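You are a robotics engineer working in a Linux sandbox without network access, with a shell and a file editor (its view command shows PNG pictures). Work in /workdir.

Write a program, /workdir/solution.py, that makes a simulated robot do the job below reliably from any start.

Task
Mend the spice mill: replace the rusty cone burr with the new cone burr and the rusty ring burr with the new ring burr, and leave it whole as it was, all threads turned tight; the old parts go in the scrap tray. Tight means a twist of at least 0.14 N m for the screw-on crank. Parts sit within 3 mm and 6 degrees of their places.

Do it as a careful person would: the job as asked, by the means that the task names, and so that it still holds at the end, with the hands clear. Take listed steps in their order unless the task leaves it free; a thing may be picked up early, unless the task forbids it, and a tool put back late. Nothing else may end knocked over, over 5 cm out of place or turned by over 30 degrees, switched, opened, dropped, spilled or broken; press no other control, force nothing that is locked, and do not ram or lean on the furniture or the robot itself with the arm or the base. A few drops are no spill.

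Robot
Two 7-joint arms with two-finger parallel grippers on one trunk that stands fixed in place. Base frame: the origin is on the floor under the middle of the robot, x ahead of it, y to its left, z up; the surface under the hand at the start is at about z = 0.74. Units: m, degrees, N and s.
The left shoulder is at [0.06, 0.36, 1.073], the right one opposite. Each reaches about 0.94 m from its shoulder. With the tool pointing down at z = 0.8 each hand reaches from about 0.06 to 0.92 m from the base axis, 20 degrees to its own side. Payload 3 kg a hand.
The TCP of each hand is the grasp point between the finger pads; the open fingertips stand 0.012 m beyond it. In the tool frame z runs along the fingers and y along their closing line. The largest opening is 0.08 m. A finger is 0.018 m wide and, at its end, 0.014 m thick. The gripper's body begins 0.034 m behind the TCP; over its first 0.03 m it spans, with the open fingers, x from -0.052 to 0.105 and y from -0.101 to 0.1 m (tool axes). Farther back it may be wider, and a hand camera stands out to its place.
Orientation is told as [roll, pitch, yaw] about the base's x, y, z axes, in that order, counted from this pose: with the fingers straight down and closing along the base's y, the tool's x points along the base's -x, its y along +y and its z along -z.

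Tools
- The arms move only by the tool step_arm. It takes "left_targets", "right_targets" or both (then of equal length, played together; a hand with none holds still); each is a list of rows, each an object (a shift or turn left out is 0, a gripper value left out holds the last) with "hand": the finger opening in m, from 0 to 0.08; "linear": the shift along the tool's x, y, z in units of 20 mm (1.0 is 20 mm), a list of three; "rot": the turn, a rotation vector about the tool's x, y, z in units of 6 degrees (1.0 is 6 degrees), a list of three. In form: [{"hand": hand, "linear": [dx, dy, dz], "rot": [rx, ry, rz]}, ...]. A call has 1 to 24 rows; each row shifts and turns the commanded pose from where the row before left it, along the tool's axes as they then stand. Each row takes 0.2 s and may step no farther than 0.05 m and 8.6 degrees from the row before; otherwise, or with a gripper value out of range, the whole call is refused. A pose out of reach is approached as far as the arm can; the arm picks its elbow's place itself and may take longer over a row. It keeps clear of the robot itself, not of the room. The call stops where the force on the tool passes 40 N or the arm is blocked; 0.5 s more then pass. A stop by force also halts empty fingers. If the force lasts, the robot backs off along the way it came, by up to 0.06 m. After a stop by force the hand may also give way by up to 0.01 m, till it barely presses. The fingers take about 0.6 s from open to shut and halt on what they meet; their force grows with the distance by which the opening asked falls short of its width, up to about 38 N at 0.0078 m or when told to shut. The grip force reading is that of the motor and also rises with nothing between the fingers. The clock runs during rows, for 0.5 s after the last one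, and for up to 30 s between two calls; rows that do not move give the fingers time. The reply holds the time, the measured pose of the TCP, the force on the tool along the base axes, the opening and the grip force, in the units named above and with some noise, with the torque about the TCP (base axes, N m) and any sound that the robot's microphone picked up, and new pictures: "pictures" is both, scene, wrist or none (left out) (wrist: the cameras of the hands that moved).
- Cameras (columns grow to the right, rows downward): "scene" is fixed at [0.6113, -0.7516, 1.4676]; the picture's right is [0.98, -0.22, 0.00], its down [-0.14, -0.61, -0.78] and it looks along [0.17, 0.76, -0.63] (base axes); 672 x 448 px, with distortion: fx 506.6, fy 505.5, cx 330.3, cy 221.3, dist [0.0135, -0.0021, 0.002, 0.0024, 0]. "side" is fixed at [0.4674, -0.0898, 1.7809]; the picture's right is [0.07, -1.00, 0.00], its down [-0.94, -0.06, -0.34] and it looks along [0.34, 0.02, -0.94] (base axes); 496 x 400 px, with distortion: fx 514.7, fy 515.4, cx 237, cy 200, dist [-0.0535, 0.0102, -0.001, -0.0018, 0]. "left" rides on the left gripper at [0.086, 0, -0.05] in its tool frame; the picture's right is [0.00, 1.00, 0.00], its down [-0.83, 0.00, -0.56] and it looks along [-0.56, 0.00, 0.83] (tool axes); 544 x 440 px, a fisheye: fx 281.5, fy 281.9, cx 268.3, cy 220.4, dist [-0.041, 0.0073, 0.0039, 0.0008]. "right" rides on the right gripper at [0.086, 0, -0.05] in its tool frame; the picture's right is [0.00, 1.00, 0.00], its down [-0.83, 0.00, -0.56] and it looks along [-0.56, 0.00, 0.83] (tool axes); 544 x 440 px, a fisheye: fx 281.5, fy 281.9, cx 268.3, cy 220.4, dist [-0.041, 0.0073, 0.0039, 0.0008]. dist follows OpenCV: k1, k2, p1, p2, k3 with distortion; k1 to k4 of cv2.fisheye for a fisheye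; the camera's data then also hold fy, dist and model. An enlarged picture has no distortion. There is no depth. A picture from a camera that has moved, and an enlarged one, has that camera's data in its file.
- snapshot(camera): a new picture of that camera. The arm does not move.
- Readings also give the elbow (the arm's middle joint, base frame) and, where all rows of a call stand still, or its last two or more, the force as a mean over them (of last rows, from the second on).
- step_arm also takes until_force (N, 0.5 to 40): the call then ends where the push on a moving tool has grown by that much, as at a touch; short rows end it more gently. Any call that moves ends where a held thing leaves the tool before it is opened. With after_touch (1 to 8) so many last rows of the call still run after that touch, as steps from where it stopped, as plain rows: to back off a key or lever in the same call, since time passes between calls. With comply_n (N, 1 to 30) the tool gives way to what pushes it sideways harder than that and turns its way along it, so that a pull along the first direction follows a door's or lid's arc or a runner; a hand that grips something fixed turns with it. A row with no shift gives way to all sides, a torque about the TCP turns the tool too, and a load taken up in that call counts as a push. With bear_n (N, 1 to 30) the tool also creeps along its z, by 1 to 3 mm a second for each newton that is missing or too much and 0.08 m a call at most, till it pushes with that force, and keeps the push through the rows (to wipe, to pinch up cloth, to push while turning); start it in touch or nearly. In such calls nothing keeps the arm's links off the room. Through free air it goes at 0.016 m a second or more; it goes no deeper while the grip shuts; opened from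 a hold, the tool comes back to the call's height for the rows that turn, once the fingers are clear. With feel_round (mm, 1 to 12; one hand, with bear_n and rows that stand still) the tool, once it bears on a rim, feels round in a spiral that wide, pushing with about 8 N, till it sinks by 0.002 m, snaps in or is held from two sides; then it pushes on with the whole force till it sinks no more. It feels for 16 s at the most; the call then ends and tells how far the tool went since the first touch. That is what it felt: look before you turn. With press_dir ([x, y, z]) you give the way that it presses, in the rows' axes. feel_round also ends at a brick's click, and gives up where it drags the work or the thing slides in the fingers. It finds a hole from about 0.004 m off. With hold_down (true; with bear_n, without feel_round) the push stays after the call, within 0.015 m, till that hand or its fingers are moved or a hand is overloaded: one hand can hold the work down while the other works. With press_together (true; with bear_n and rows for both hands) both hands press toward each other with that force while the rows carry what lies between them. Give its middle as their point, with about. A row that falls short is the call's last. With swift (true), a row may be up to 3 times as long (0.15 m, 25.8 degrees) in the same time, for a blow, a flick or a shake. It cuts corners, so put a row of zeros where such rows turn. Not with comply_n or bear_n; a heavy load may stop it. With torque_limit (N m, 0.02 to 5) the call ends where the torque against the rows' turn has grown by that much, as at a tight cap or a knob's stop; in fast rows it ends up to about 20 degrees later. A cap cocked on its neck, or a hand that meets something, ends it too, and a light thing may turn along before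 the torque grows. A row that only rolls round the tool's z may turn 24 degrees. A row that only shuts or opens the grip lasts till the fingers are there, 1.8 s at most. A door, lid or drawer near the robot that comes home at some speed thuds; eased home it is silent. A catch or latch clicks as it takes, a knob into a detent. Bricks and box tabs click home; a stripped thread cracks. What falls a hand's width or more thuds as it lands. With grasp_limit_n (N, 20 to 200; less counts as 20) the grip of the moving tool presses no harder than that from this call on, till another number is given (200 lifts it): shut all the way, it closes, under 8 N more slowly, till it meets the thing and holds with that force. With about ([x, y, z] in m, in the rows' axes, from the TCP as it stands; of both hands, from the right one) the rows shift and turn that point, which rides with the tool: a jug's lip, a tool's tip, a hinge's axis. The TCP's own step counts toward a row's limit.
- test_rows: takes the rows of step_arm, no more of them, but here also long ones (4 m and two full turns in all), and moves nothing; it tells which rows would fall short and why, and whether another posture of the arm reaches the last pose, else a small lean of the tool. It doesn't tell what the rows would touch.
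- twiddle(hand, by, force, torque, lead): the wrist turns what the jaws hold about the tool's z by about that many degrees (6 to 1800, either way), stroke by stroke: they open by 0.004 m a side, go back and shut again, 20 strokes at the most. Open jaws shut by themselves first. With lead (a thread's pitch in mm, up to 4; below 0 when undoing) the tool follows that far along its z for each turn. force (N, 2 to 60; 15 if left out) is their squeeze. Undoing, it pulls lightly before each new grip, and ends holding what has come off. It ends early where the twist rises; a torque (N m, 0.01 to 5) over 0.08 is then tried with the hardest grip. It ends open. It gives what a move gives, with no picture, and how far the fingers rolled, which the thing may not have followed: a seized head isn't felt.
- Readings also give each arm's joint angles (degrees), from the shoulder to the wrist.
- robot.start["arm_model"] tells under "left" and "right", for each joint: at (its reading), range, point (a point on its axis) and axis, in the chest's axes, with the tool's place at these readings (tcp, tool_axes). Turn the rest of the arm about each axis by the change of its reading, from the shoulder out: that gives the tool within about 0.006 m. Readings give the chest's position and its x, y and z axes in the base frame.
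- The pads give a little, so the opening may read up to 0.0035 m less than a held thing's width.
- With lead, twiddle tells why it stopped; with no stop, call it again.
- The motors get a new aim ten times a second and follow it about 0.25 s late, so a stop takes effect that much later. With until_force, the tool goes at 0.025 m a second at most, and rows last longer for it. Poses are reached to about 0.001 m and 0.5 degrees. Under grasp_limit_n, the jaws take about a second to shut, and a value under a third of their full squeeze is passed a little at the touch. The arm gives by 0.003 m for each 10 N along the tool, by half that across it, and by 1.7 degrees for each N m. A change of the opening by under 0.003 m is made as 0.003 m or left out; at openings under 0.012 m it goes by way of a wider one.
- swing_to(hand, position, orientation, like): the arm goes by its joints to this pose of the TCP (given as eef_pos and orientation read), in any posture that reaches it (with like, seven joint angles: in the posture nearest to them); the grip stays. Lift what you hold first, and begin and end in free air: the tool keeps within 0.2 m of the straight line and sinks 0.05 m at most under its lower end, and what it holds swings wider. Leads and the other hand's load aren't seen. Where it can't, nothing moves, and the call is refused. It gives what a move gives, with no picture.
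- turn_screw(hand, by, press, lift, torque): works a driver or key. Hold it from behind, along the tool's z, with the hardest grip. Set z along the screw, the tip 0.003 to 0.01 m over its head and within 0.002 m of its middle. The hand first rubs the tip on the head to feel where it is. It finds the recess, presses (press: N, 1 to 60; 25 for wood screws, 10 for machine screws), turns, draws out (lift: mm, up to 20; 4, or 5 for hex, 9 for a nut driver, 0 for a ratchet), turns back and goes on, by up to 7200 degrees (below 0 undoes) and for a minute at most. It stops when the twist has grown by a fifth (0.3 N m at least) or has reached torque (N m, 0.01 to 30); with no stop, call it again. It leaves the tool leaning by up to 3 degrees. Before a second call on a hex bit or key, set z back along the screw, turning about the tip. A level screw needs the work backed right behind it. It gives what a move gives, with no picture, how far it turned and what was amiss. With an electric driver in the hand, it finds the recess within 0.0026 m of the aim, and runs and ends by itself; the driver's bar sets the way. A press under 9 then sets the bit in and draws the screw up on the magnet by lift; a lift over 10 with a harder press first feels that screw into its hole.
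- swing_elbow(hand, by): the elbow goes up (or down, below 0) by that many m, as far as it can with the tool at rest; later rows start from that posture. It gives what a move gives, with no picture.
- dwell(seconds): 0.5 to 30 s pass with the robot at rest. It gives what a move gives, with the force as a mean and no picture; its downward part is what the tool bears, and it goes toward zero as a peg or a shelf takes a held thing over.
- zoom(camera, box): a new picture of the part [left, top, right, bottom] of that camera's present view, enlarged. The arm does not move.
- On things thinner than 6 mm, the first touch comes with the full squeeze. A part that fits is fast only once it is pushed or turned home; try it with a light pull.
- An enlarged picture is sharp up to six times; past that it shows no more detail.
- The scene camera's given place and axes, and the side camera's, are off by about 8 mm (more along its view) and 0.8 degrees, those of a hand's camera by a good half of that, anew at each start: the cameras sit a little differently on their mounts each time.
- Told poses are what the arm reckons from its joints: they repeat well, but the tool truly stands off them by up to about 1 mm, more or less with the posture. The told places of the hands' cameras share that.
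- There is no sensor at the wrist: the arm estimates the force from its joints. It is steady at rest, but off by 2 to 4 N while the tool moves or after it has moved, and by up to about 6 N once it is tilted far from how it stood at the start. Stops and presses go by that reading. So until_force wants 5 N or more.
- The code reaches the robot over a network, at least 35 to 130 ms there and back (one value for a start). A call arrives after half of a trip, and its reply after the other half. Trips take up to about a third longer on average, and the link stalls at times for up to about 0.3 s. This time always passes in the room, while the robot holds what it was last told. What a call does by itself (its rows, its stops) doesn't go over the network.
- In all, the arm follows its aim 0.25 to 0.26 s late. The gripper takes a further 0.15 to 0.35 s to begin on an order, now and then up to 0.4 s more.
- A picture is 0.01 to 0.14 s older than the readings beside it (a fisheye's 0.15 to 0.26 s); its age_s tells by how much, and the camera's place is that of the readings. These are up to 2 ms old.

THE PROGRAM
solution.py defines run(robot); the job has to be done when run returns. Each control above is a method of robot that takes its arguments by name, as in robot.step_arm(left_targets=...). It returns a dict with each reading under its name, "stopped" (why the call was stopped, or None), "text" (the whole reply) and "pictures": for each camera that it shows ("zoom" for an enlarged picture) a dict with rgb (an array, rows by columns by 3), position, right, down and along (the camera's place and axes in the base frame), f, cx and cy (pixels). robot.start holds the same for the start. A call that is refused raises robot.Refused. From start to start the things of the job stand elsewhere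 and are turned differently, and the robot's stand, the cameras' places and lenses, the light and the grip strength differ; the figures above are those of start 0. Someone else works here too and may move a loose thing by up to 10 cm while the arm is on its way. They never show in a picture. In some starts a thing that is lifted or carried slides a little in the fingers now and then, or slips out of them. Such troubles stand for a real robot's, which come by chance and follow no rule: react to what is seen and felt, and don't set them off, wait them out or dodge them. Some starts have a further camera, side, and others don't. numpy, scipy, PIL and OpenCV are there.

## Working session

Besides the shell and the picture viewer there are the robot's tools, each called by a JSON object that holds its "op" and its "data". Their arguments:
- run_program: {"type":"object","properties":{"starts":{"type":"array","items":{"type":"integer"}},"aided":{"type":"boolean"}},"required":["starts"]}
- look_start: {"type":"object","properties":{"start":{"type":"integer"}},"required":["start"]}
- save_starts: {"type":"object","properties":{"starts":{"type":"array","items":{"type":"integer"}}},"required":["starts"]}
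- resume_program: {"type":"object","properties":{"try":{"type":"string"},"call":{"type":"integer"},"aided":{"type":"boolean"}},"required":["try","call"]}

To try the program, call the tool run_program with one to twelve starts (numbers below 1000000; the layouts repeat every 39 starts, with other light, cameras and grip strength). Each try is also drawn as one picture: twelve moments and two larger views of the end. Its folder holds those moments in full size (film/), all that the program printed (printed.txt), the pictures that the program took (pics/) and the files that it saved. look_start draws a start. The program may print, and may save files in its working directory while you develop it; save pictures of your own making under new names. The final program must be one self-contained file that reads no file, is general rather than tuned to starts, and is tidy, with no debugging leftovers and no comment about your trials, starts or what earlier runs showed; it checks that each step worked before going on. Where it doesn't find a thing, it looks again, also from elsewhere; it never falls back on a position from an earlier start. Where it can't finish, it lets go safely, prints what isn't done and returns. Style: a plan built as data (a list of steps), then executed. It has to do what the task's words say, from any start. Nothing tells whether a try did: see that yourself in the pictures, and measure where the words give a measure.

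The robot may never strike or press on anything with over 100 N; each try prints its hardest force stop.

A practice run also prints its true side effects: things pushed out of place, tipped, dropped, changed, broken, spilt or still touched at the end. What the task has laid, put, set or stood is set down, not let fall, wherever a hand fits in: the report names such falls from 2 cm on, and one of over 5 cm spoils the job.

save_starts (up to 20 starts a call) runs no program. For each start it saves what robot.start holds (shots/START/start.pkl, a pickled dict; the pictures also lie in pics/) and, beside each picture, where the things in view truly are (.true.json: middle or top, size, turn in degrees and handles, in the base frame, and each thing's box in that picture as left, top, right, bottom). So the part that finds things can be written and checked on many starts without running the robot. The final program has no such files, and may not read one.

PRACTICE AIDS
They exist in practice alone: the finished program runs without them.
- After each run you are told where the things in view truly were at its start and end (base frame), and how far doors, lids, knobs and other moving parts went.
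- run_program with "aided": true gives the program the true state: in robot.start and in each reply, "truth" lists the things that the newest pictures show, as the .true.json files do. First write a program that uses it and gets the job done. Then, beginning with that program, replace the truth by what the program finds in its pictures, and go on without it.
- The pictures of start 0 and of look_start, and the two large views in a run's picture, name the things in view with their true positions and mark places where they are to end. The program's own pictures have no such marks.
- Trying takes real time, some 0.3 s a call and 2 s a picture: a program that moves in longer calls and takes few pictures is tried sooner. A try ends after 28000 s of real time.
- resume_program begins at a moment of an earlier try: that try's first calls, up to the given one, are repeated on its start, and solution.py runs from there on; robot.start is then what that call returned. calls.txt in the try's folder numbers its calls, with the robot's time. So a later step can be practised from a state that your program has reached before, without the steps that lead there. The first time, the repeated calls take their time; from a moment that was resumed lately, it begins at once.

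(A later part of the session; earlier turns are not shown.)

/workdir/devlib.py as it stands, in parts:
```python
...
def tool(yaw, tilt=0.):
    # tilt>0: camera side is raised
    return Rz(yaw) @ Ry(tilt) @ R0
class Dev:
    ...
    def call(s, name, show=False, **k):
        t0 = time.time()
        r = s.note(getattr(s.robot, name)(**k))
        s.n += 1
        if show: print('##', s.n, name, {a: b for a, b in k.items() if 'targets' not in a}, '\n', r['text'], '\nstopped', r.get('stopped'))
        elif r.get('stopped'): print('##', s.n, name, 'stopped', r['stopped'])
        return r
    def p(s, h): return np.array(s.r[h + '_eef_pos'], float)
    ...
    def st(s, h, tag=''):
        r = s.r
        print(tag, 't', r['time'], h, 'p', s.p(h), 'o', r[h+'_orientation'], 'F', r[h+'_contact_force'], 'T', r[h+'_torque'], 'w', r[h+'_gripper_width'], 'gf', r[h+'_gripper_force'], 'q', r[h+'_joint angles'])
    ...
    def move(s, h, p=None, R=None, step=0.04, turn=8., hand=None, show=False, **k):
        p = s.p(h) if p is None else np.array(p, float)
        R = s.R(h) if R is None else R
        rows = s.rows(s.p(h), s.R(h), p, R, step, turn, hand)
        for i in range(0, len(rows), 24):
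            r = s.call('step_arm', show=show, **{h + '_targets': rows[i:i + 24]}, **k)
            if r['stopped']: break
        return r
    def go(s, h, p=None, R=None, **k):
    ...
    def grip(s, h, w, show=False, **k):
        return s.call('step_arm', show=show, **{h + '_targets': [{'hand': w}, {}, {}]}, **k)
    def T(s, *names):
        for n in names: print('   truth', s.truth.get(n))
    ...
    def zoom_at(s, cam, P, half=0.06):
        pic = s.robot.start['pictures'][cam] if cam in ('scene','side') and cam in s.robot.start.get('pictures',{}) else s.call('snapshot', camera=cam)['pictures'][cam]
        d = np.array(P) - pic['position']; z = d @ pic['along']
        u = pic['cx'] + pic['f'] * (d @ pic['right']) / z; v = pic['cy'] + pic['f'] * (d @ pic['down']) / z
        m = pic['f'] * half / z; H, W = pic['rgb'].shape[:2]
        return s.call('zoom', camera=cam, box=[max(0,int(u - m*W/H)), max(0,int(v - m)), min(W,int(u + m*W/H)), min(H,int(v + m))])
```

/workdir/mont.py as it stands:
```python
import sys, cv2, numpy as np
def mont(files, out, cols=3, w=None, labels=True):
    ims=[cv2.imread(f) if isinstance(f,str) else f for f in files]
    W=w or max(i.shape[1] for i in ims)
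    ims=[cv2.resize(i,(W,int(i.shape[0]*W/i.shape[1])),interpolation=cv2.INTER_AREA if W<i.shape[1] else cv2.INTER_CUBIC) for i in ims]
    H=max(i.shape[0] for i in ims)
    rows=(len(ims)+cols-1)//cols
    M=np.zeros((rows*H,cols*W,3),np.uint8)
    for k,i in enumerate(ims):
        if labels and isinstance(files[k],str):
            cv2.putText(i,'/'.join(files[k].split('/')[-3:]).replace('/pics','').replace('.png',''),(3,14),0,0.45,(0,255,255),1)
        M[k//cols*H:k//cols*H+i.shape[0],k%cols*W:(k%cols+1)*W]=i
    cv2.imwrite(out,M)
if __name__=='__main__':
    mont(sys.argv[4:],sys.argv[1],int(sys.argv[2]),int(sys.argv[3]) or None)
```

```bash
cd /workdir; grep -v -E '^(left_|chest)' runs/003_start8/printed.txt | head -40; cat runs/003_start8/calls.txt | cut -c1-200; ls runs/003_start8/pics; python3 mont.py m1.png 3 640 $(ls runs/003_start8/pics/*.png | grep -v 000_)
```

```text
{'position': array([ 0.4733, -0.2408,  1.2292]), 'right': array([ 0.0023,  1.    , -0.0002]), 'down': array([ 0.8272, -0.0018,  0.5619]), 'along': array([ 0.5619, -0.0015, -0.8272]), 'f': 281.5, 'cx': 268.3, 'cy': 220.4, 'fy': 281.9, 'dist': array([-0.041 ,  0.0073,  0.0039,  0.0008]), 'model': 'fisheye', 'age_s': 0.17, 'rgb': (440, 544, 3)}
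   corr 0.5 0.1
   corr 0.51 0.0
 t 4.6 right p [ 0.623  -0.0588  1.02  ] o [-0.1, 0.0, -0.1] F [-2.6, 0.2, -0.3] T [-0.08, -0.29, 0.02] w 0.0451 gf 0.1 q [16.9, 18.6, 12.5, 101.7, -4.6, 60.3, 31.2]
   corr 0.78 0.1
   corr 0.51 0.1
 t 7.2 right p [ 0.6234 -0.0599  0.9501] o [0.0, 0.0, 0.4] F [-1.7, -0.4, -1.0] T [-0.05, -0.08, -0.04] w 0.0451 gf 0.1 q [17.2, 23.3, 11.9, 105.7, -6.0, 51.6, 31.4]
   corr 0.44 0.1
 t 9.5 right p [ 0.623  -0.059   0.9171] o [0.0, 0.0, -0.1] F [-2.5, 1.7, 0.0] T [-0.21, -0.21, 0.07] w 0.0451 gf 0.1 q [17.6, 26.2, 11.4, 106.6, -6.7, 47.8, 32.5]
## 15 step_arm {} 
 time: 11.1
right_eef_pos: [0.623, -0.0586, 0.9172]
right_orientation: [0.1, 0.0, 0.0]
right_contact_force: [-2.0, 1.7, 0.4]
right_mean force: [-2.1, 1.59, 0.3]
right_torque: [-0.06, -0.22, 0.15]
right_gripper_width: 0.0269
right_gripper_force: 38.4
right_joint angles: [17.6, 26.2, 11.4, 106.6, -6.7, 47.8, 32.4]
right_elbow: [0.2569, -0.2802, 1.321]
right joints allow a turn about the tool's z of: [120.0, -270.0]
stopped None
   truth {'name': 'screw-on crank', 'centre': [0.653, -0.066, 0.915], 'size': [0.028, 0.089, 0.038], 'yaw': -103.0, 'tilt': 0, 'foot_top_z': [0.896, 0.934]}
   truth {'name': 'spice mill', 'centre': [0.62, -0.058, 0.824], 'size': [0.136, 0.142, 0.168], 'yaw': -103.0, 'tilt': 0, 'foot_top_z': [0.74, 0.908]}
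   truth {'name': 'hopper', 'centre': [0.623, -0.059, 0.865], 'size': [0.103, 0.103, 0.062], 'yaw': -103.0, 'tilt': 0, 'foot_top_z': [0.834, 0.896]}
## 18 twiddle {'hand': 'right', 'by': -90, 'force': 30, 'lead': -1.5} 
 time: 26.0
right_eef_pos: [0.623, -0.0586, 0.9178]
right_orientation: [0.0, 0.0, 89.0]
right_contact_force: [-2.1, 0.8, -0.1]
right_mean force: [-1.94, 0.94, -0.12]
right_torque: [-0.06, -0.17, 0.03]
right_gripper_width: 0.0416
right_gripper_force: 0.0
right_joint angles: [6.4, 27.8, 23.8, 106.3, -14.5, 48.8, -51.7]
right_elbow: [0.2691, -0.3033, 1.3169]
fingers rolled: -90.0
strokes: 3 
stopped None
   truth {'name': 'screw-on crank', 'centre': [0.631, -0.03, 0.916], 'size': [0.028, 0.089, 0.038], 'yaw': -16.0, 'tilt': 0, 'foot_top_z': [0.897, 0.935]}
1 1.2 s step_arm
2 1.9 s step_arm
3 2.7 s step_arm
4 4.6 s step_arm
5 4.7 s snapshot
6 4.7 s zoom
7 5.7 s step_arm
8 6.5 s step_arm
9 7.2 s step_arm
10 7.3 s snapshot
11 7.3 s zoom
12 7.4 s zoom
13 8.7 s step_arm
14 9.5 s step_arm
15 11.1 s step_arm
16 11.1 s snapshot
17 11.2 s zoom
18 26.0 s twiddle
19 26.1 s zoom
20 26.1 s snapshot
000_left.json
000_left.png
000_right.json
000_right.png
000_scene.json
000_scene.png
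000_side.json
000_side.png
005_right.json
005_right.png
006_zoom.json
006_zoom.png
011_right.json
011_right.png
012_zoom.json
012_zoom.png
013_zoom.json
013_zoom.png
018_right.json
018_right.png
019_zoom.json
019_zoom.png
022_zoom.json
022_zoom.png
023_scene.json
023_scene.png
```

View /workdir/m1.png

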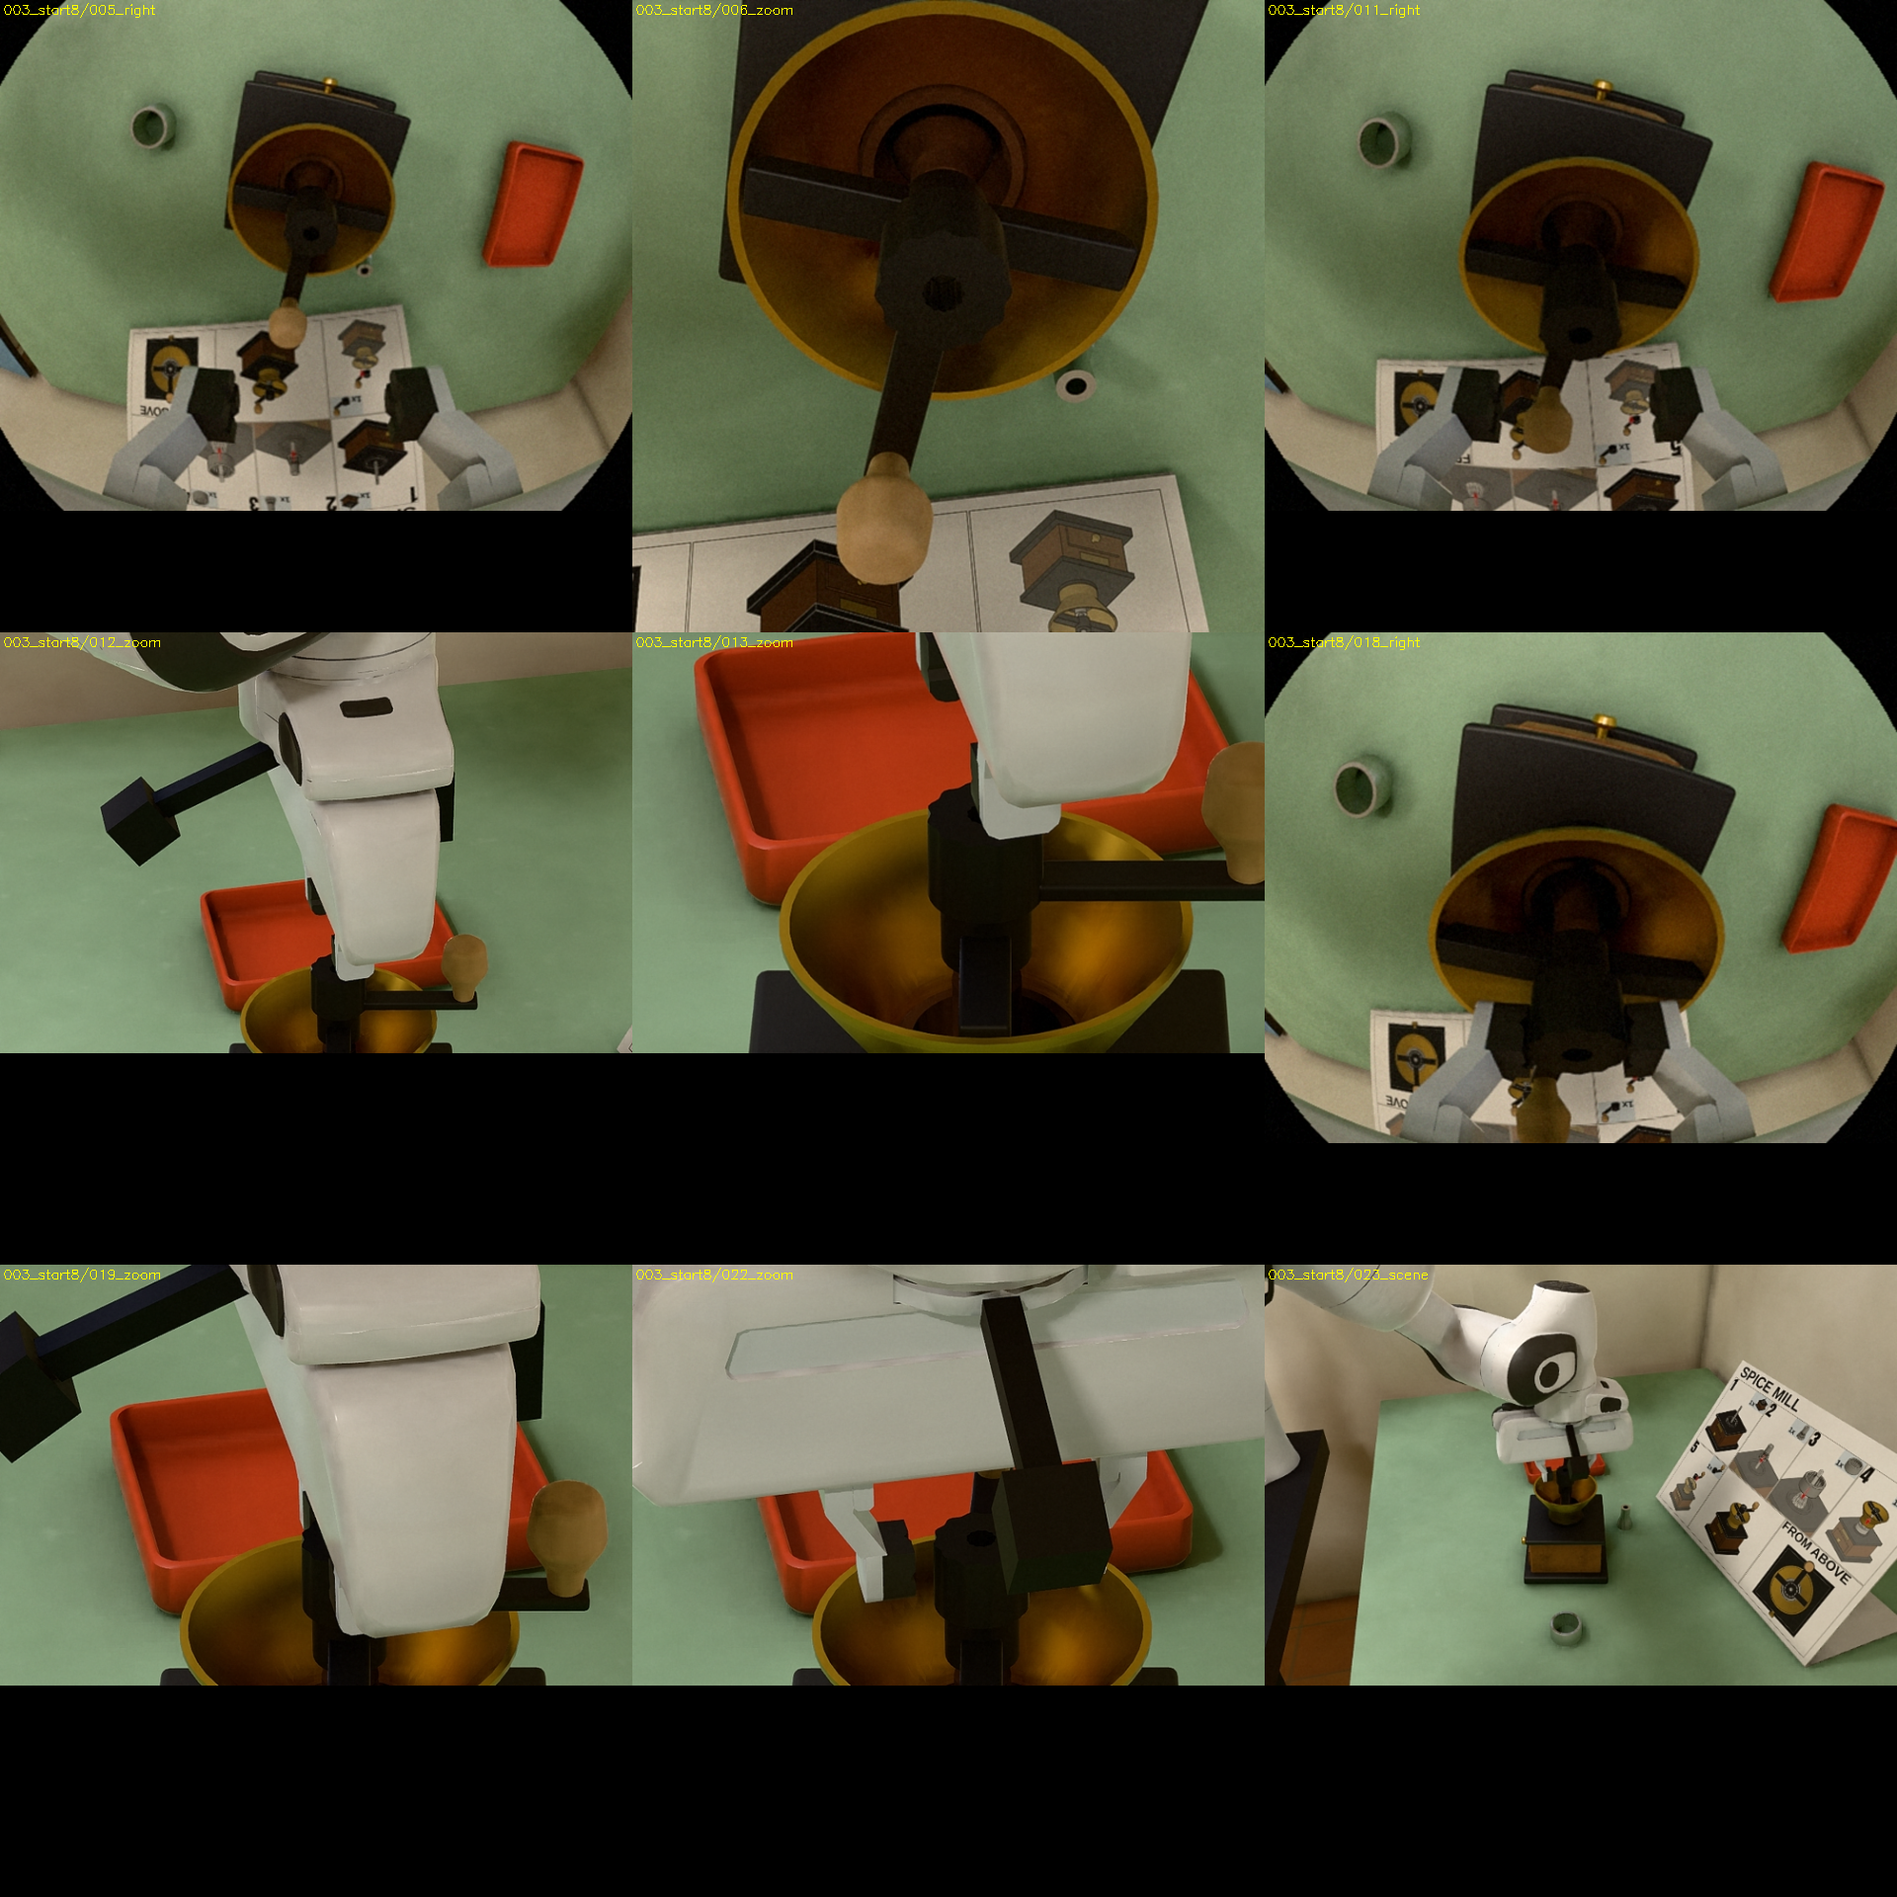

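```bash
cd /workdir; cat runs/003_start8/pics/006_zoom.json runs/003_start8/pics/005_right.json; python3 - <<'EOF'
import re
s=open('devlib.py').read()
s=s.replace("""'\\n', r['text'], '\\nstopped', r.get('stopped'))""","""'\\n   ', ' | '.join(l for l in r['text'].split('\\n') if not l.startswith(('chest','left_elbow','right_elbow', 'left_' if ('right_targets' in k or k.get('hand')=='right') else 'right_'))), 'stopped', r.get('stopped'))""")
open('devlib.py','w').write(s)
EOF
cat > e2.py <<'EOF'
def run(robot):
    d = Dev(robot); h='right'
    for i in range(8):
        r = d.call('twiddle', show=True, hand=h, by=-180, force=30, lead=-1.5)
        d.call('snapshot', camera='scene')
        d.T('screw-on crank')
        if r['right_gripper_width']<0.03: break
    d.T('spice mill','hopper')
EOF
cat devlib.py e2.py > solution.py
```

```text
{"position": [0.5367, -0.0585, 1.0704], "right": [0.0023, 1.0, -0.0014], "down": [0.828, -0.0011, 0.5608], "along": [0.5608, -0.0023, -0.828], "f": 698.7, "cx": 266.7, "cy": 301.8, "age_s": 0.156}{"position": [0.5367, -0.0586, 1.0708], "right": [0.0026, 1.0, -0.0015], "down": [0.8277, -0.0013, 0.5612], "along": [0.5612, -0.0026, -0.8277], "f": 281.5, "cx": 268.3, "cy": 220.4, "fy": 281.9, "dist": [-0.041, 0.0073, 0.0039, 0.0008], "model": "fisheye", "age_s": 0.162}
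```

{"op": "resume_program", "data": {"try": "runs/003_start8", "call": 18, "aided": true}}

```text
start 8: the program ran to its end; ended at 209 s after 16 calls; force stops 0; side effects: none; picture: runs/004_start8/film.png
truly, at the start (base frame, m): spice mill middle [0.62, -0.058, 0.824], turned -103.0 degrees; new cone burr middle [0.745, -0.002, 0.761], turned -82.0 degrees; new ring burr middle [0.587, -0.221, 0.752], turned -161.0 degrees; hopper middle [0.623, -0.059, 0.865], turned -103.0 degrees; screw-on crank middle [0.653, -0.066, 0.915], turned -103.0 degrees; rusty cone burr middle [0.623, -0.059, 0.849], turned -103.0 degrees; rusty ring burr middle [0.623, -0.059, 0.84], turned -103.0 degrees; scrap top [0.675, 0.22, 0.744], turned -90.0 degrees
truly, at the end (base frame, m): spice mill middle [0.62, -0.058, 0.824], turned -103.0 degrees; new cone burr middle [0.745, -0.002, 0.761], turned -82.0 degrees; new ring burr middle [0.587, -0.221, 0.752], turned -161.0 degrees; hopper middle [0.623, -0.059, 0.865], turned -103.0 degrees; screw-on crank middle [0.631, -0.029, 0.921], turned -15.0 degrees; rusty cone burr middle [0.623, -0.059, 0.849], turned -103.0 degrees; rusty ring burr middle [0.623, -0.059, 0.84], turned -103.0 degrees; scrap top [0.675, 0.22, 0.744], turned -90.0 degrees; scrap tray middle [0.675, 0.22, 0.752], turned -90.0 degrees; leaflet middle [0.956, -0.13, 0.873], turned -81.0 degrees
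e: [0.0, -0.18, 0.01] | right_gripper_width: 0.042 | right_gripper_force: 0.0 | right_joint angles: [7.4, 27.5, 22.5, 106.0, -12.1, 49.3, -54.1] | fingers rolled: -180.0 | strokes: 3 stopped None
   truth {'name': 'screw-on crank', 'centre': [0.615, -0.088, 0.919], 'size': [0.028, 0.089, 0.038], 'yaw': 165.0, 'tilt': 0, 'foot_top_z': [0.9, 0.938]}
## 11 twiddle {'hand': 'right', 'by': -180, 'force': 30, 'lead': -1.5} 
    time: 163.3 | right_eef_pos: [0.6232, -0.0593, 0.9207] | right_orientation: [0.7, -0.8, 89.6] | right_contact_force: [-2.1, 1.0, -0.4] | right_mean force: [-2.16, 1.08, -0.41] | right_torque: [-0.14, -0.23, 0.0] | right_gripper_width: 0.042 | right_gripper_force: 0.0 | right_joint angles: [7.5, 27.3, 22.3, 106.2, -11.9, 49.2, -54.2] | fingers rolled: -180.0 | strokes: 3 stopped None
   truth {'name': 'screw-on crank', 'centre': [0.631, -0.029, 0.92], 'size': [0.028, 0.089, 0.038], 'yaw': -15.0, 'tilt': 0, 'foot_top_z': [0.901, 0.939]}
## 13 twiddle {'hand': 'right', 'by': -180, 'force': 30, 'lead': -1.5} 
    time: 186.1 | right_eef_pos: [0.623, -0.0584, 0.921] | right_orientation: [0.8, -0.7, 89.9] | right_contact_force: [-2.7, 1.9, -0.7] | right_mean force: [-2.77, 1.86, -0.73] | right_torque: [-0.34, -0.2, -0.11] | right_gripper_width: 0.042 | right_gripper_force: 0.0 | right_joint angles: [7.7, 27.4, 22.2, 106.0, -11.9, 49.4, -54.4] | fingers rolled: -180.0 | strokes: 3 stopped None
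   truth {'name': 'screw-on crank', 'centre': [0.615, -0.088, 0.92], 'size': [0.028, 0.089, 0.038], 'yaw': 165.0, 'tilt': 0, 'foot_top_z': [0.901, 0.939]}
## 15 twiddle {'hand': 'right', 'by': -180, 'force': 30, 'lead': -1.5} 
    time: 209.1 | right_eef_pos: [0.6234, -0.0592, 0.9214] | right_orientation: [0.7, -1.0, 90.1] | right_contact_force: [-4.3, 0.4, 0.8] | right_mean force: [-4.19, 0.47, 0.88] | right_torque: [-0.23, -0.33, -0.09] | right_gripper_width: 0.042 | right_gripper_force: 0.0 | right_joint angles: [7.5, 27.2, 22.2, 106.2, -11.6, 49.1, -54.9] | fingers rolled: -180.0 | strokes: 3 stopped None
   truth {'name': 'screw-on crank', 'centre': [0.631, -0.029, 0.921], 'size': [0.028, 0.089, 0.038], 'yaw': -15.0, 'tilt': 0, 'foot_top_z': [0.902, 0.94]}
   truth {'name': 'spice mill', 'centre': [0.62, -0.058, 0.824], 'size': [0.136, 0.142, 0.168], 'yaw': -103.0, 'tilt': 0, 'foot_top_z': [0.74, 0.908]}
   truth {'name': 'hopper', 'centre': [0.623, -0.059, 0.865], 'size': [0.103, 0.103, 0.062], 'yaw': -103.0, 'tilt': 0, 'foot_top_z': [0.834, 0.896]}
```

```bash
cd /workdir; ls runs; cat runs/004*/printed.txt
```

```text
002_start0
003_start8
004_start8
## 1 twiddle {'hand': 'right', 'by': -180, 'force': 30, 'lead': -1.5} 
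    time: 49.1 | right_eef_pos: [0.6233, -0.059, 0.9183] | right_orientation: [0.0, -0.5, 88.9] | right_contact_force: [-2.1, 2.1, 0.5] | right_mean force: [-2.01, 2.08, 0.61] | right_torque: [-0.25, -0.25, -0.02] | right_gripper_width: 0.0416 | right_gripper_force: 0.0 | right_joint angles: [6.7, 27.5, 23.3, 106.6, -13.6, 48.4, -52.3] | fingers rolled: -180.0 | strokes: 3 stopped None
   truth {'name': 'screw-on crank', 'centre': [0.615, -0.088, 0.916], 'size': [0.028, 0.089, 0.038], 'yaw': 164.0, 'tilt': 0, 'foot_top_z': [0.897, 0.935]}
## 3 twiddle {'hand': 'right', 'by': -180, 'force': 30, 'lead': -1.5} 
    time: 71.9 | right_eef_pos: [0.6234, -0.0582, 0.9185] | right_orientation: [0.1, -0.8, 89.1] | right_contact_force: [-2.8, -0.9, -0.5] | right_mean force: [-2.98, -0.88, -0.48] | right_torque: [0.05, -0.18, -0.06] | right_gripper_width: 0.0416 | right_gripper_force: 0.1 | right_joint angles: [7.0, 27.5, 23.0, 106.6, -13.0, 48.3, -52.8] | fingers rolled: -180.0 | strokes: 3 stopped None
   truth {'name': 'screw-on crank', 'centre': [0.631, -0.03, 0.917], 'size': [0.028, 0.089, 0.038], 'yaw': -16.0, 'tilt': 0, 'foot_top_z': [0.898, 0.936]}
## 5 twiddle {'hand': 'right', 'by': -180, 'force': 30, 'lead': -1.5} 
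    time: 95.0 | right_eef_pos: [0.6232, -0.0592, 0.9193] | right_orientation: [0.3, -0.7, 89.4] | right_contact_force: [-1.3, 2.1, -0.4] | right_mean force: [-1.35, 1.85, -0.5] | right_torque: [-0.24, -0.01, -0.07] | right_gripper_width: 0.0416 | right_gripper_force: 0.1 | right_joint angles: [7.2, 27.4, 22.7, 106.5, -12.7, 48.6, -53.4] | fingers rolled: -180.0 | strokes: 3 stopped None
   truth {'name': 'screw-on crank', 'centre': [0.615, -0.088, 0.918], 'size': [0.028, 0.089, 0.038], 'yaw': 165.0, 'tilt': 0, 'foot_top_z': [0.899, 0.937]}
## 7 twiddle {'hand': 'right', 'by': -180, 'force': 30, 'lead': -1.5} 
    time: 117.7 | right_eef_pos: [0.6232, -0.0588, 0.9198] | right_orientation: [0.7, -0.7, 89.6] | right_contact_force: [-0.9, 0.6, 0.5] | right_mean force: [-0.89, 0.72, 0.53] | right_torque: [-0.08, 0.07, -0.01] | right_gripper_width: 0.042 | right_gripper_force: 0.1 | right_joint angles: [7.3, 27.5, 22.6, 106.1, -12.3, 49.2, -53.9] | fingers rolled: -180.0 | strokes: 3 stopped None
   truth {'name': 'screw-on crank', 'centre': [0.631, -0.029, 0.918], 'size': [0.028, 0.089, 0.038], 'yaw': -15.0, 'tilt': 0, 'foot_top_z': [0.899, 0.937]}
## 9 twiddle {'hand': 'right', 'by': -180, 'force': 30, 'lead': -1.5} 
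    time: 140.5 | right_eef_pos: [0.6232, -0.0589, 0.9203] | right_orientation: [0.8, -0.7, 89.6] | right_contact_force: [-2.1, -1.3, -0.9] | right_mean force: [-2.14, -1.3, -0.83] | right_torque: [0.0, -0.18, 0.01] | right_gripper_width: 0.042 | right_gripper_force: 0.0 | right_joint angles: [7.4, 27.5, 22.5, 106.0, -12.1, 49.3, -54.1] | fingers rolled: -180.0 | strokes: 3 stopped None
   truth {'name': 'screw-on crank', 'centre': [0.615, -0.088, 0.919], 'size': [0.028, 0.089, 0.038], 'yaw': 165.0, 'tilt': 0, 'foot_top_z': [0.9, 0.938]}
## 11 twiddle {'hand': 'right', 'by': -180, 'force': 30, 'lead': -1.5} 
    time: 163.3 | right_eef_pos: [0.6232, -0.0593, 0.9207] | right_orientation: [0.7, -0.8, 89.6] | right_contact_force: [-2.1, 1.0, -0.4] | right_mean force: [-2.16, 1.08, -0.41] | right_torque: [-0.14, -0.23, 0.0] | right_gripper_width: 0.042 | right_gripper_force: 0.0 | right_joint angles: [7.5, 27.3, 22.3, 106.2, -11.9, 49.2, -54.2] | fingers rolled: -180.0 | strokes: 3 stopped None
   truth {'name': 'screw-on crank', 'centre': [0.631, -0.029, 0.92], 'size': [0.028, 0.089, 0.038], 'yaw': -15.0, 'tilt': 0, 'foot_top_z': [0.901, 0.939]}
## 13 twiddle {'hand': 'right', 'by': -180, 'force': 30, 'lead': -1.5} 
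    time: 186.1 | right_eef_pos: [0.623, -0.0584, 0.921] | right_orientation: [0.8, -0.7, 89.9] | right_contact_force: [-2.7, 1.9, -0.7] | right_mean force: [-2.77, 1.86, -0.73] | right_torque: [-0.34, -0.2, -0.11] | right_gripper_width: 0.042 | right_gripper_force: 0.0 | right_joint angles: [7.7, 27.4, 22.2, 106.0, -11.9, 49.4, -54.4] | fingers rolled: -180.0 | strokes: 3 stopped None
   truth {'name': 'screw-on crank', 'centre': [0.615, -0.088, 0.92], 'size': [0.028, 0.089, 0.038], 'yaw': 165.0, 'tilt': 0, 'foot_top_z': [0.901, 0.939]}
## 15 twiddle {'hand': 'right', 'by': -180, 'force': 30, 'lead': -1.5} 
    time: 209.1 | right_eef_pos: [0.6234, -0.0592, 0.9214] | right_orientation: [0.7, -1.0, 90.1] | right_contact_force: [-4.3, 0.4, 0.8] | right_mean force: [-4.19, 0.47, 0.88] | right_torque: [-0.23, -0.33, -0.09] | right_gripper_width: 0.042 | right_gripper_force: 0.0 | right_joint angles: [7.5, 27.2, 22.2, 106.2, -11.6, 49.1, -54.9] | fingers rolled: -180.0 | strokes: 3 stopped None
   truth {'name': 'screw-on crank', 'centre': [0.631, -0.029, 0.921], 'size': [0.028, 0.089, 0.038], 'yaw': -15.0, 'tilt': 0, 'foot_top_z': [0.902, 0.94]}
   truth {'name': 'spice mill', 'centre': [0.62, -0.058, 0.824], 'size': [0.136, 0.142, 0.168], 'yaw': -103.0, 'tilt': 0, 'foot_top_z': [0.74, 0.908]}
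   truth {'name': 'hopper', 'centre': [0.623, -0.059, 0.865], 'size': [0.103, 0.103, 0.062], 'yaw': -103.0, 'tilt': 0, 'foot_top_z': [0.834, 0.896]}
```

```bash
cd /workdir; cat >> devlib.py <<'EOF'
    def roll(s, h, deg, rise=0., hand=None, per=24., show=False, **k):
        # deg>0: counter-clockwise from above
        n = int(np.ceil(abs(deg) / per))
        rows = [{'rot': [0, 0, -deg / n / 6], 'linear': [0, 0, -rise / n / 0.02]} for _ in range(n)]
        if hand is not None: rows[0]['hand'] = hand
        return s.call('step_arm', show=show, **{h + '_targets': rows}, **k)
EOF
cat > e3.py <<'EOF'
def run(robot):
    d = Dev(robot); h='right'
    c = np.array([0.623,-0.059,0.917])
    d.grip(h, 0.038)
    d.roll(h, -70); d.st(h)
    R = d.R(h); R=tool(-70)
    z=0.917
    for i in range(12):
        t0=time.time()
        d.go(h, [c[0],c[1],z], R)
        d.grip(h, 0.0); d.st(h,'grip')
        d.roll(h, 300, rise=0.00125*300/360, show=(i==0)); d.st(h,'turn')
        z += 0.00125*300/360
        r = d.call('snapshot', camera='scene'); d.T('screw-on crank','spice mill')
        if i>=4:
            p=d.p(h)
            d.move(h, p+[0,0,0.003], step=0.001, until_force=5); 
            d.call('dwell', seconds=0.5); d.st(h,'pull')
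            r = d.call('snapshot', camera='scene'); d.T('screw-on crank','spice mill')
            if d.truth['screw-on crank']['foot_top_z'][0]>0.896+z-0.917+0.0015 and d.truth['spice mill']['foot_top_z'][0]<0.7405: break
            d.move(h, p)
        d.grip(h, 0.038)
        d.roll(h, -300); d.st(h,'back')
    d.zoom_at('scene', [c[0],c[1],0.92], 0.06)
EOF
cat devlib.py e3.py > solution.py
```

```text
(no output)
```

{"op": "resume_program", "data": {"try": "runs/003_start8", "call": 15, "aided": true}}

```text
start 8: the program ran to its end; ended at 116 s after 81 calls; force stops 0; side effects: cm crank is still touched; picture: runs/005_start8/film.png
truly, at the start (base frame, m): spice mill middle [0.62, -0.058, 0.824], turned -103.0 degrees; new cone burr middle [0.745, -0.002, 0.761], turned -82.0 degrees; new ring burr middle [0.587, -0.221, 0.752], turned -161.0 degrees; hopper middle [0.623, -0.059, 0.865], turned -103.0 degrees; screw-on crank middle [0.653, -0.066, 0.915], turned -103.0 degrees; rusty cone burr middle [0.623, -0.059, 0.849], turned -103.0 degrees; rusty ring burr middle [0.623, -0.059, 0.84], turned -103.0 degrees; scrap top [0.675, 0.22, 0.744], turned -90.0 degrees
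truly, at the end (base frame, m): spice mill middle [0.62, -0.058, 0.824], turned -103.0 degrees; new cone burr middle [0.745, -0.002, 0.761], turned -82.0 degrees; new ring burr middle [0.587, -0.221, 0.752], turned -161.0 degrees; hopper middle [0.623, -0.059, 0.865], turned -103.0 degrees; screw-on crank middle [0.599, -0.076, 0.926], turned 125.0 degrees; rusty cone burr middle [0.623, -0.059, 0.849], turned -103.0 degrees; rusty ring burr middle [0.623, -0.059, 0.84], turned -103.0 degrees; scrap top [0.675, 0.22, 0.744], turned -90.0 degrees; scrap tray middle [0.675, 0.22, 0.752], turned -90.0 degrees; leaflet middle [0.956, -0.13, 0.873], turned -81.0 degrees
.4 right p [ 0.6229 -0.059   0.924 ] o [0.0, 0.1, -130.3] F [-2.4, 3.5, 0.5] T [-0.45, -0.15, -0.06] w 0.0269 gf 38.5 q [-15.0, 35.7, 48.9, 105.1, -32.8, 54.4, -181.2]
   truth {'name': 'screw-on crank', 'centre': [0.626, -0.089, 0.923], 'size': [0.028, 0.089, 0.038], 'yaw': -175.0, 'tilt': 0, 'foot_top_z': [0.904, 0.942]}
   truth {'name': 'spice mill', 'centre': [0.62, -0.058, 0.824], 'size': [0.136, 0.142, 0.168], 'yaw': -103.0, 'tilt': 0, 'foot_top_z': [0.74, 0.908]}
## 65 step_arm stopped stopped in row 4 (right hand): the force on the tool changed by as much as was asked; the commanded pose now lies on the row's line, as far along as the tool got
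pull t 100.8 right p [ 0.6229 -0.059   0.924 ] o [0.0, 0.1, -130.5] F [-2.0, 3.0, 0.4] T [-0.44, -0.13, -0.06] w 0.0269 gf 37.8 q [-14.9, 35.7, 48.8, 105.1, -32.7, 54.3, -181.1]
   truth {'name': 'screw-on crank', 'centre': [0.626, -0.089, 0.923], 'size': [0.028, 0.089, 0.038], 'yaw': -175.0, 'tilt': 0, 'foot_top_z': [0.904, 0.942]}
   truth {'name': 'spice mill', 'centre': [0.62, -0.058, 0.824], 'size': [0.136, 0.142, 0.168], 'yaw': -103.0, 'tilt': 0, 'foot_top_z': [0.74, 0.908]}
back t 106.3 right p [ 0.6237 -0.0596  0.9243] o [0.0, 0.3, -70.7] F [-1.3, 0.1, -0.2] T [-0.09, -0.1, -0.03] w 0.0378 gf 0.1 q [29.5, 25.1, -1.6, 106.5, 1.3, 48.3, 97.9]
   corr 0.67 0.33
   corr 0.83 0.41
grip t 110.1 right p [ 0.6236 -0.0597  0.9251] o [-0.3, -0.1, -69.9] F [-2.7, 0.1, -0.6] T [-0.04, -0.1, 0.01] w 0.0269 gf 37.6 q [29.5, 25.1, -1.6, 106.2, 0.8, 48.9, 97.4]
turn t 113.3 right p [ 0.623  -0.0598  0.9263] o [-0.1, -0.1, -129.5] F [-5.0, 0.9, -1.1] T [-0.08, -0.15, 0.03] w 0.0269 gf 38.2 q [-14.8, 35.4, 48.6, 104.9, -32.1, 54.7, -182.5]
   truth {'name': 'screw-on crank', 'centre': [0.599, -0.076, 0.924], 'size': [0.028, 0.089, 0.038], 'yaw': 125.0, 'tilt': 0, 'foot_top_z': [0.905, 0.943]}
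   truth {'name': 'spice mill', 'centre': [0.62, -0.058, 0.824], 'size': [0.136, 0.142, 0.168], 'yaw': -103.0, 'tilt': 0, 'foot_top_z': [0.74, 0.908]}
pull t 115.7 right p [ 0.6237 -0.0598  0.9283] o [0.0, 0.0, -129.7] F [-4.6, 0.9, -0.6] T [-0.22, -0.41, -0.06] w 0.0269 gf 37.8 q [-14.8, 35.2, 48.6, 104.8, -31.9, 54.8, -182.4]
   truth {'name': 'screw-on crank', 'centre': [0.599, -0.076, 0.926], 'size': [0.028, 0.089, 0.038], 'yaw': 125.0, 'tilt': 0, 'foot_top_z': [0.907, 0.945]}
   truth {'name': 'spice mill', 'centre': [0.62, -0.058, 0.824], 'size': [0.136, 0.142, 0.168], 'yaw': -103.0, 'tilt': 0, 'foot_top_z': [0.74, 0.908]}
```

```bash
cd /workdir; ls runs; cat runs/005*/printed.txt | sed "s/'size': \[[^]]*\], //"
```

```text
002_start0
003_start8
004_start8
005_start8
 t 13.8 right p [ 0.6232 -0.0586  0.9175] o [0.1, 0.2, -70.3] F [-1.1, 0.5, -0.2] T [-0.11, -0.2, -0.03] w 0.0378 gf 0.1 q [28.3, 25.6, -0.2, 106.8, 0.3, 47.5, 98.2]
   corr 0.77 0.37
   corr 0.64 0.47
grip t 17.7 right p [ 0.623  -0.0587  0.9168] o [0.1, 0.2, -70.1] F [1.7, 1.9, -1.1] T [-0.22, -0.05, 0.0] w 0.0276 gf 38.1 q [28.3, 25.7, -0.2, 106.8, 0.3, 47.4, 98.0]
## 7 step_arm {} 
    time: 20.8 | right_eef_pos: [0.6224, -0.0596, 0.9179] | right_orientation: [0.0, 0.2, -130.0] | right_contact_force: [-0.7, 0.0, 0.8] | right_torque: [-0.03, -0.1, -0.01] | right_gripper_width: 0.0269 | right_gripper_force: 38.0 | right_joint angles: [-16.3, 37.1, 50.3, 105.4, -34.8, 54.1, -180.4] | right joints allow a turn about the tool's z of: [350.0, -40.0] stopped None
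turn t 20.8 right p [ 0.6224 -0.0596  0.9179] o [0.0, 0.2, -130.0] F [-0.7, 0.0, 0.8] T [-0.03, -0.1, -0.01] w 0.0269 gf 38.0 q [-16.3, 37.1, 50.3, 105.4, -34.8, 54.1, -180.4]
   truth {'name': 'screw-on crank', 'centre': [0.626, -0.089, 0.916], 'yaw': -175.0, 'tilt': 0, 'foot_top_z': [0.897, 0.935]}
   truth {'name': 'spice mill', 'centre': [0.62, -0.058, 0.824], 'yaw': -103.0, 'tilt': 0, 'foot_top_z': [0.74, 0.908]}
back t 25.6 right p [ 0.623  -0.0596  0.9181] o [0.3, 0.0, -70.8] F [-2.2, 2.7, -0.5] T [-0.29, -0.24, -0.14] w 0.0378 gf 0.0 q [29.2, 25.4, -1.2, 107.1, 0.7, 47.2, 98.5]
   corr 0.96 0.73
   corr 1.22 0.33
grip t 29.4 right p [ 0.6235 -0.0594  0.918 ] o [0.2, 0.0, -69.9] F [-0.9, -0.6, -1.1] T [-0.18, -0.06, 0.02] w 0.0269 gf 37.8 q [29.0, 25.5, -1.0, 106.9, 0.5, 47.4, 97.7]
turn t 32.6 right p [ 0.6223 -0.0596  0.9193] o [0.1, 0.0, -129.6] F [-6.3, -2.4, 1.4] T [0.01, 0.04, -0.04] w 0.0269 gf 38.4 q [-15.7, 36.8, 49.7, 105.1, -34.3, 54.5, -181.1]
   truth {'name': 'screw-on crank', 'centre': [0.598, -0.076, 0.918], 'yaw': 125.0, 'tilt': 0, 'foot_top_z': [0.899, 0.937]}
   truth {'name': 'spice mill', 'centre': [0.62, -0.058, 0.824], 'yaw': -103.0, 'tilt': 0, 'foot_top_z': [0.74, 0.908]}
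back t 37.8 right p [ 0.6242 -0.0593  0.9197] o [0.2, -0.1, -70.7] F [-2.6, 0.3, -0.3] T [-0.09, -0.28, 0.02] w 0.0378 gf 0.1 q [29.5, 25.5, -1.6, 106.7, 0.7, 47.6, 98.4]
   corr 0.5 0.46
   corr 0.52 0.49
grip t 41.6 right p [ 0.6233 -0.0587  0.9191] o [0.2, -0.1, -70.1] F [-0.8, 1.2, 0.3] T [-0.07, -0.18, -0.07] w 0.0269 gf 37.4 q [29.5, 25.4, -1.4, 106.8, 0.6, 47.6, 97.9]
turn t 44.8 right p [ 0.623  -0.0589  0.9204] o [0.0, 0.1, -130.2] F [-2.7, 3.6, 1.1] T [-0.41, -0.14, -0.04] w 0.0269 gf 38.2 q [-15.1, 36.3, 49.0, 105.0, -33.4, 54.2, -181.0]
   truth {'name': 'screw-on crank', 'centre': [0.596, -0.046, 0.919], 'yaw': 65.0, 'tilt': 0, 'foot_top_z': [0.9, 0.938]}
   truth {'name': 'spice mill', 'centre': [0.62, -0.058, 0.824], 'yaw': -103.0, 'tilt': 0, 'foot_top_z': [0.74, 0.908]}
back t 49.5 right p [ 0.6229 -0.0588  0.9208] o [0.1, 0.1, -70.8] F [-0.8, 1.6, -0.8] T [-0.2, -0.02, -0.06] w 0.0378 gf 0.1 q [29.7, 25.3, -1.7, 106.7, 1.1, 47.9, 98.3]
   corr 0.14 0.75
   corr 0.3 0.14
grip t 53.3 right p [ 0.6232 -0.0592  0.9202] o [0.1, 0.1, -70.0] F [-0.5, 0.8, 0.4] T [-0.12, 0.01, 0.01] w 0.0269 gf 38.1 q [29.5, 25.4, -1.6, 106.7, 1.0, 47.8, 97.4]
turn t 56.5 right p [ 0.6228 -0.0591  0.921 ] o [0.1, 0.1, -130.1] F [-3.3, 1.8, 1.5] T [-0.19, -0.19, -0.14] w 0.0269 gf 37.6 q [-15.3, 36.2, 49.1, 105.1, -33.5, 54.2, -181.1]
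   truth {'name': 'screw-on crank', 'centre': [0.621, -0.029, 0.92], 'yaw': 5.0, 'tilt': 0, 'foot_top_z': [0.901, 0.939]}
   truth {'name': 'spice mill', 'centre': [0.62, -0.058, 0.824], 'yaw': -103.0, 'tilt': 0, 'foot_top_z': [0.74, 0.908]}
back t 61.1 right p [ 0.6233 -0.0588  0.9212] o [0.0, 0.1, -70.4] F [-3.0, 1.3, 0.3] T [-0.24, -0.18, -0.15] w 0.0378 gf 0.0 q [29.5, 25.4, -1.6, 106.5, 1.1, 48.1, 97.9]
   corr 0.33 0.17
   corr 1.36 0.14
grip t 64.9 right p [ 0.6231 -0.0587  0.9218] o [0.3, -0.2, -69.9] F [-3.0, -0.2, 0.6] T [-0.16, -0.21, -0.06] w 0.0269 gf 38.2 q [29.6, 25.2, -1.6, 106.8, 0.6, 47.8, 97.7]
turn t 68.0 right p [ 0.6231 -0.0588  0.9228] o [0.0, 0.0, -129.6] F [-3.0, 4.7, 0.1] T [-0.44, -0.32, -0.21] w 0.0269 gf 38.1 q [-15.1, 36.1, 49.1, 104.9, -33.2, 54.5, -181.7]
   truth {'name': 'screw-on crank', 'centre': [0.648, -0.041, 0.921], 'yaw': -55.0, 'tilt': 0, 'foot_top_z': [0.902, 0.94]}
   truth {'name': 'spice mill', 'centre': [0.62, -0.058, 0.824], 'yaw': -103.0, 'tilt': 0, 'foot_top_z': [0.74, 0.908]}
## 41 step_arm stopped stopped in row 4 (right hand): the force on the tool changed by as much as was asked; the commanded pose now lies on the row's line, as far along as the tool got
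pull t 70.5 right p [ 0.6231 -0.0588  0.9228] o [0.0, 0.0, -129.7] F [-3.4, 3.2, 0.3] T [-0.39, -0.32, -0.16] w 0.0269 gf 38.2 q [-15.1, 36.1, 49.0, 104.9, -33.2, 54.5, -181.7]
   truth {'name': 'screw-on crank', 'centre': [0.648, -0.041, 0.921], 'yaw': -55.0, 'tilt': 0, 'foot_top_z': [0.902, 0.94]}
   truth {'name': 'spice mill', 'centre': [0.62, -0.058, 0.824], 'yaw': -103.0, 'tilt': 0, 'foot_top_z': [0.74, 0.908]}
back t 76.0 right p [ 0.6234 -0.0588  0.9227] o [-0.1, 0.0, -70.3] F [-1.2, 1.1, 0.5] T [-0.24, -0.11, -0.03] w 0.0378 gf 0.1 q [29.6, 25.3, -1.6, 106.4, 1.0, 48.5, 97.8]
   corr 0.81 0.7
   corr 0.61 0.32
grip t 79.8 right p [ 0.6232 -0.059   0.9216] o [0.1, -0.2, -70.0] F [-4.2, 1.5, -0.5] T [-0.29, -0.21, 0.04] w 0.0269 gf 38.4 q [29.7, 25.3, -1.6, 106.6, 0.7, 48.0, 97.8]
turn t 83.0 right p [ 0.623  -0.0592  0.9226] o [-0.1, 0.2, -130.0] F [-1.5, 1.0, -3.2] T [-0.08, -0.13, -0.13] w 0.0269 gf 38.0 q [-15.2, 35.9, 49.0, 105.2, -32.9, 54.1, -181.5]
   truth {'name': 'screw-on crank', 'centre': [0.651, -0.072, 0.922], 'yaw': -115.0, 'tilt': 0, 'foot_top_z': [0.903, 0.941]}
   truth {'name': 'spice mill', 'centre': [0.62, -0.058, 0.824], 'yaw': -103.0, 'tilt': 0, 'foot_top_z': [0.74, 0.908]}
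## 53 step_arm stopped stopped in row 4 (right hand): the force on the tool changed by as much as was asked; the commanded pose now lies on the row's line, as far along as the tool got
pull t 85.6 right p [ 0.623  -0.0592  0.9226] o [-0.1, 0.2, -130.2] F [-1.8, -0.3, -0.3] T [-0.09, -0.12, -0.13] w 0.0269 gf 37.7 q [-15.1, 35.8, 48.9, 105.2, -32.9, 54.1, -181.4]
   truth {'name': 'screw-on crank', 'centre': [0.651, -0.072, 0.922], 'yaw': -115.0, 'tilt': 0, 'foot_top_z': [0.903, 0.941]}
   truth {'name': 'spice mill', 'centre': [0.62, -0.058, 0.824], 'yaw': -103.0, 'tilt': 0, 'foot_top_z': [0.74, 0.908]}
back t 91.5 right p [ 0.6232 -0.0594  0.9226] o [0.3, 0.2, -70.4] F [-2.8, 0.6, 0.2] T [-0.09, -0.22, 0.06] w 0.0378 gf 0.0 q [29.6, 25.0, -1.6, 106.9, 1.1, 47.8, 97.8]
   corr 0.57 0.36
   corr 1.11 0.36
grip t 95.3 right p [ 0.6234 -0.0589  0.9227] o [-0.1, 0.3, -70.2] F [-4.1, 0.8, 0.2] T [-0.09, -0.27, 0.02] w 0.0269 gf 38.2 q [29.4, 25.2, -1.5, 106.5, 1.3, 48.4, 97.4]
turn t 98.4 right p [ 0.6229 -0.059   0.924 ] o [0.0, 0.1, -130.3] F [-2.4, 3.5, 0.5] T [-0.45, -0.15, -0.06] w 0.0269 gf 38.5 q [-15.0, 35.7, 48.9, 105.1, -32.8, 54.4, -181.2]
   truth {'name': 'screw-on crank', 'centre': [0.626, -0.089, 0.923], 'yaw': -175.0, 'tilt': 0, 'foot_top_z': [0.904, 0.942]}
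   truth {'name': 'spice mill', 'centre': [0.62, -0.058, 0.824], 'yaw': -103.0, 'tilt': 0, 'foot_top_z': [0.74, 0.908]}
## 65 step_arm stopped stopped in row 4 (right hand): the force on the tool changed by as much as was asked; the commanded pose now lies on the row's line, as far along as the tool got
pull t 100.8 right p [ 0.6229 -0.059   0.924 ] o [0.0, 0.1, -130.5] F [-2.0, 3.0, 0.4] T [-0.44, -0.13, -0.06] w 0.0269 gf 37.8 q [-14.9, 35.7, 48.8, 105.1, -32.7, 54.3, -181.1]
   truth {'name': 'screw-on crank', 'centre': [0.626, -0.089, 0.923], 'yaw': -175.0, 'tilt': 0, 'foot_top_z': [0.904, 0.942]}
   truth {'name': 'spice mill', 'centre': [0.62, -0.058, 0.824], 'yaw': -103.0, 'tilt': 0, 'foot_top_z': [0.74, 0.908]}
back t 106.3 right p [ 0.6237 -0.0596  0.9243] o [0.0, 0.3, -70.7] F [-1.3, 0.1, -0.2] T [-0.09, -0.1, -0.03] w 0.0378 gf 0.1 q [29.5, 25.1, -1.6, 106.5, 1.3, 48.3, 97.9]
   corr 0.67 0.33
   corr 0.83 0.41
grip t 110.1 right p [ 0.6236 -0.0597  0.9251] o [-0.3, -0.1, -69.9] F [-2.7, 0.1, -0.6] T [-0.04, -0.1, 0.01] w 0.0269 gf 37.6 q [29.5, 25.1, -1.6, 106.2, 0.8, 48.9, 97.4]
turn t 113.3 right p [ 0.623  -0.0598  0.9263] o [-0.1, -0.1, -129.5] F [-5.0, 0.9, -1.1] T [-0.08, -0.15, 0.03] w 0.0269 gf 38.2 q [-14.8, 35.4, 48.6, 104.9, -32.1, 54.7, -182.5]
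   truth {'name': 'screw-on crank', 'centre': [0.599, -0.076, 0.924], 'yaw': 125.0, 'tilt': 0, 'foot_top_z': [0.905, 0.943]}
   truth {'name': 'spice mill', 'centre': [0.62, -0.058, 0.824], 'yaw': -103.0, 'tilt': 0, 'foot_top_z': [0.74, 0.908]}
pull t 115.7 right p [ 0.6237 -0.0598  0.9283] o [0.0, 0.0, -129.7] F [-4.6, 0.9, -0.6] T [-0.22, -0.41, -0.06] w 0.0269 gf 37.8 q [-14.8, 35.2, 48.6, 104.8, -31.9, 54.8, -182.4]
   truth {'name': 'screw-on crank', 'centre': [0.599, -0.076, 0.926], 'yaw': 125.0, 'tilt': 0, 'foot_top_z': [0.907, 0.945]}
   truth {'name': 'spice mill', 'centre': [0.62, -0.058, 0.824], 'yaw': -103.0, 'tilt': 0, 'foot_top_z': [0.74, 0.908]}
```

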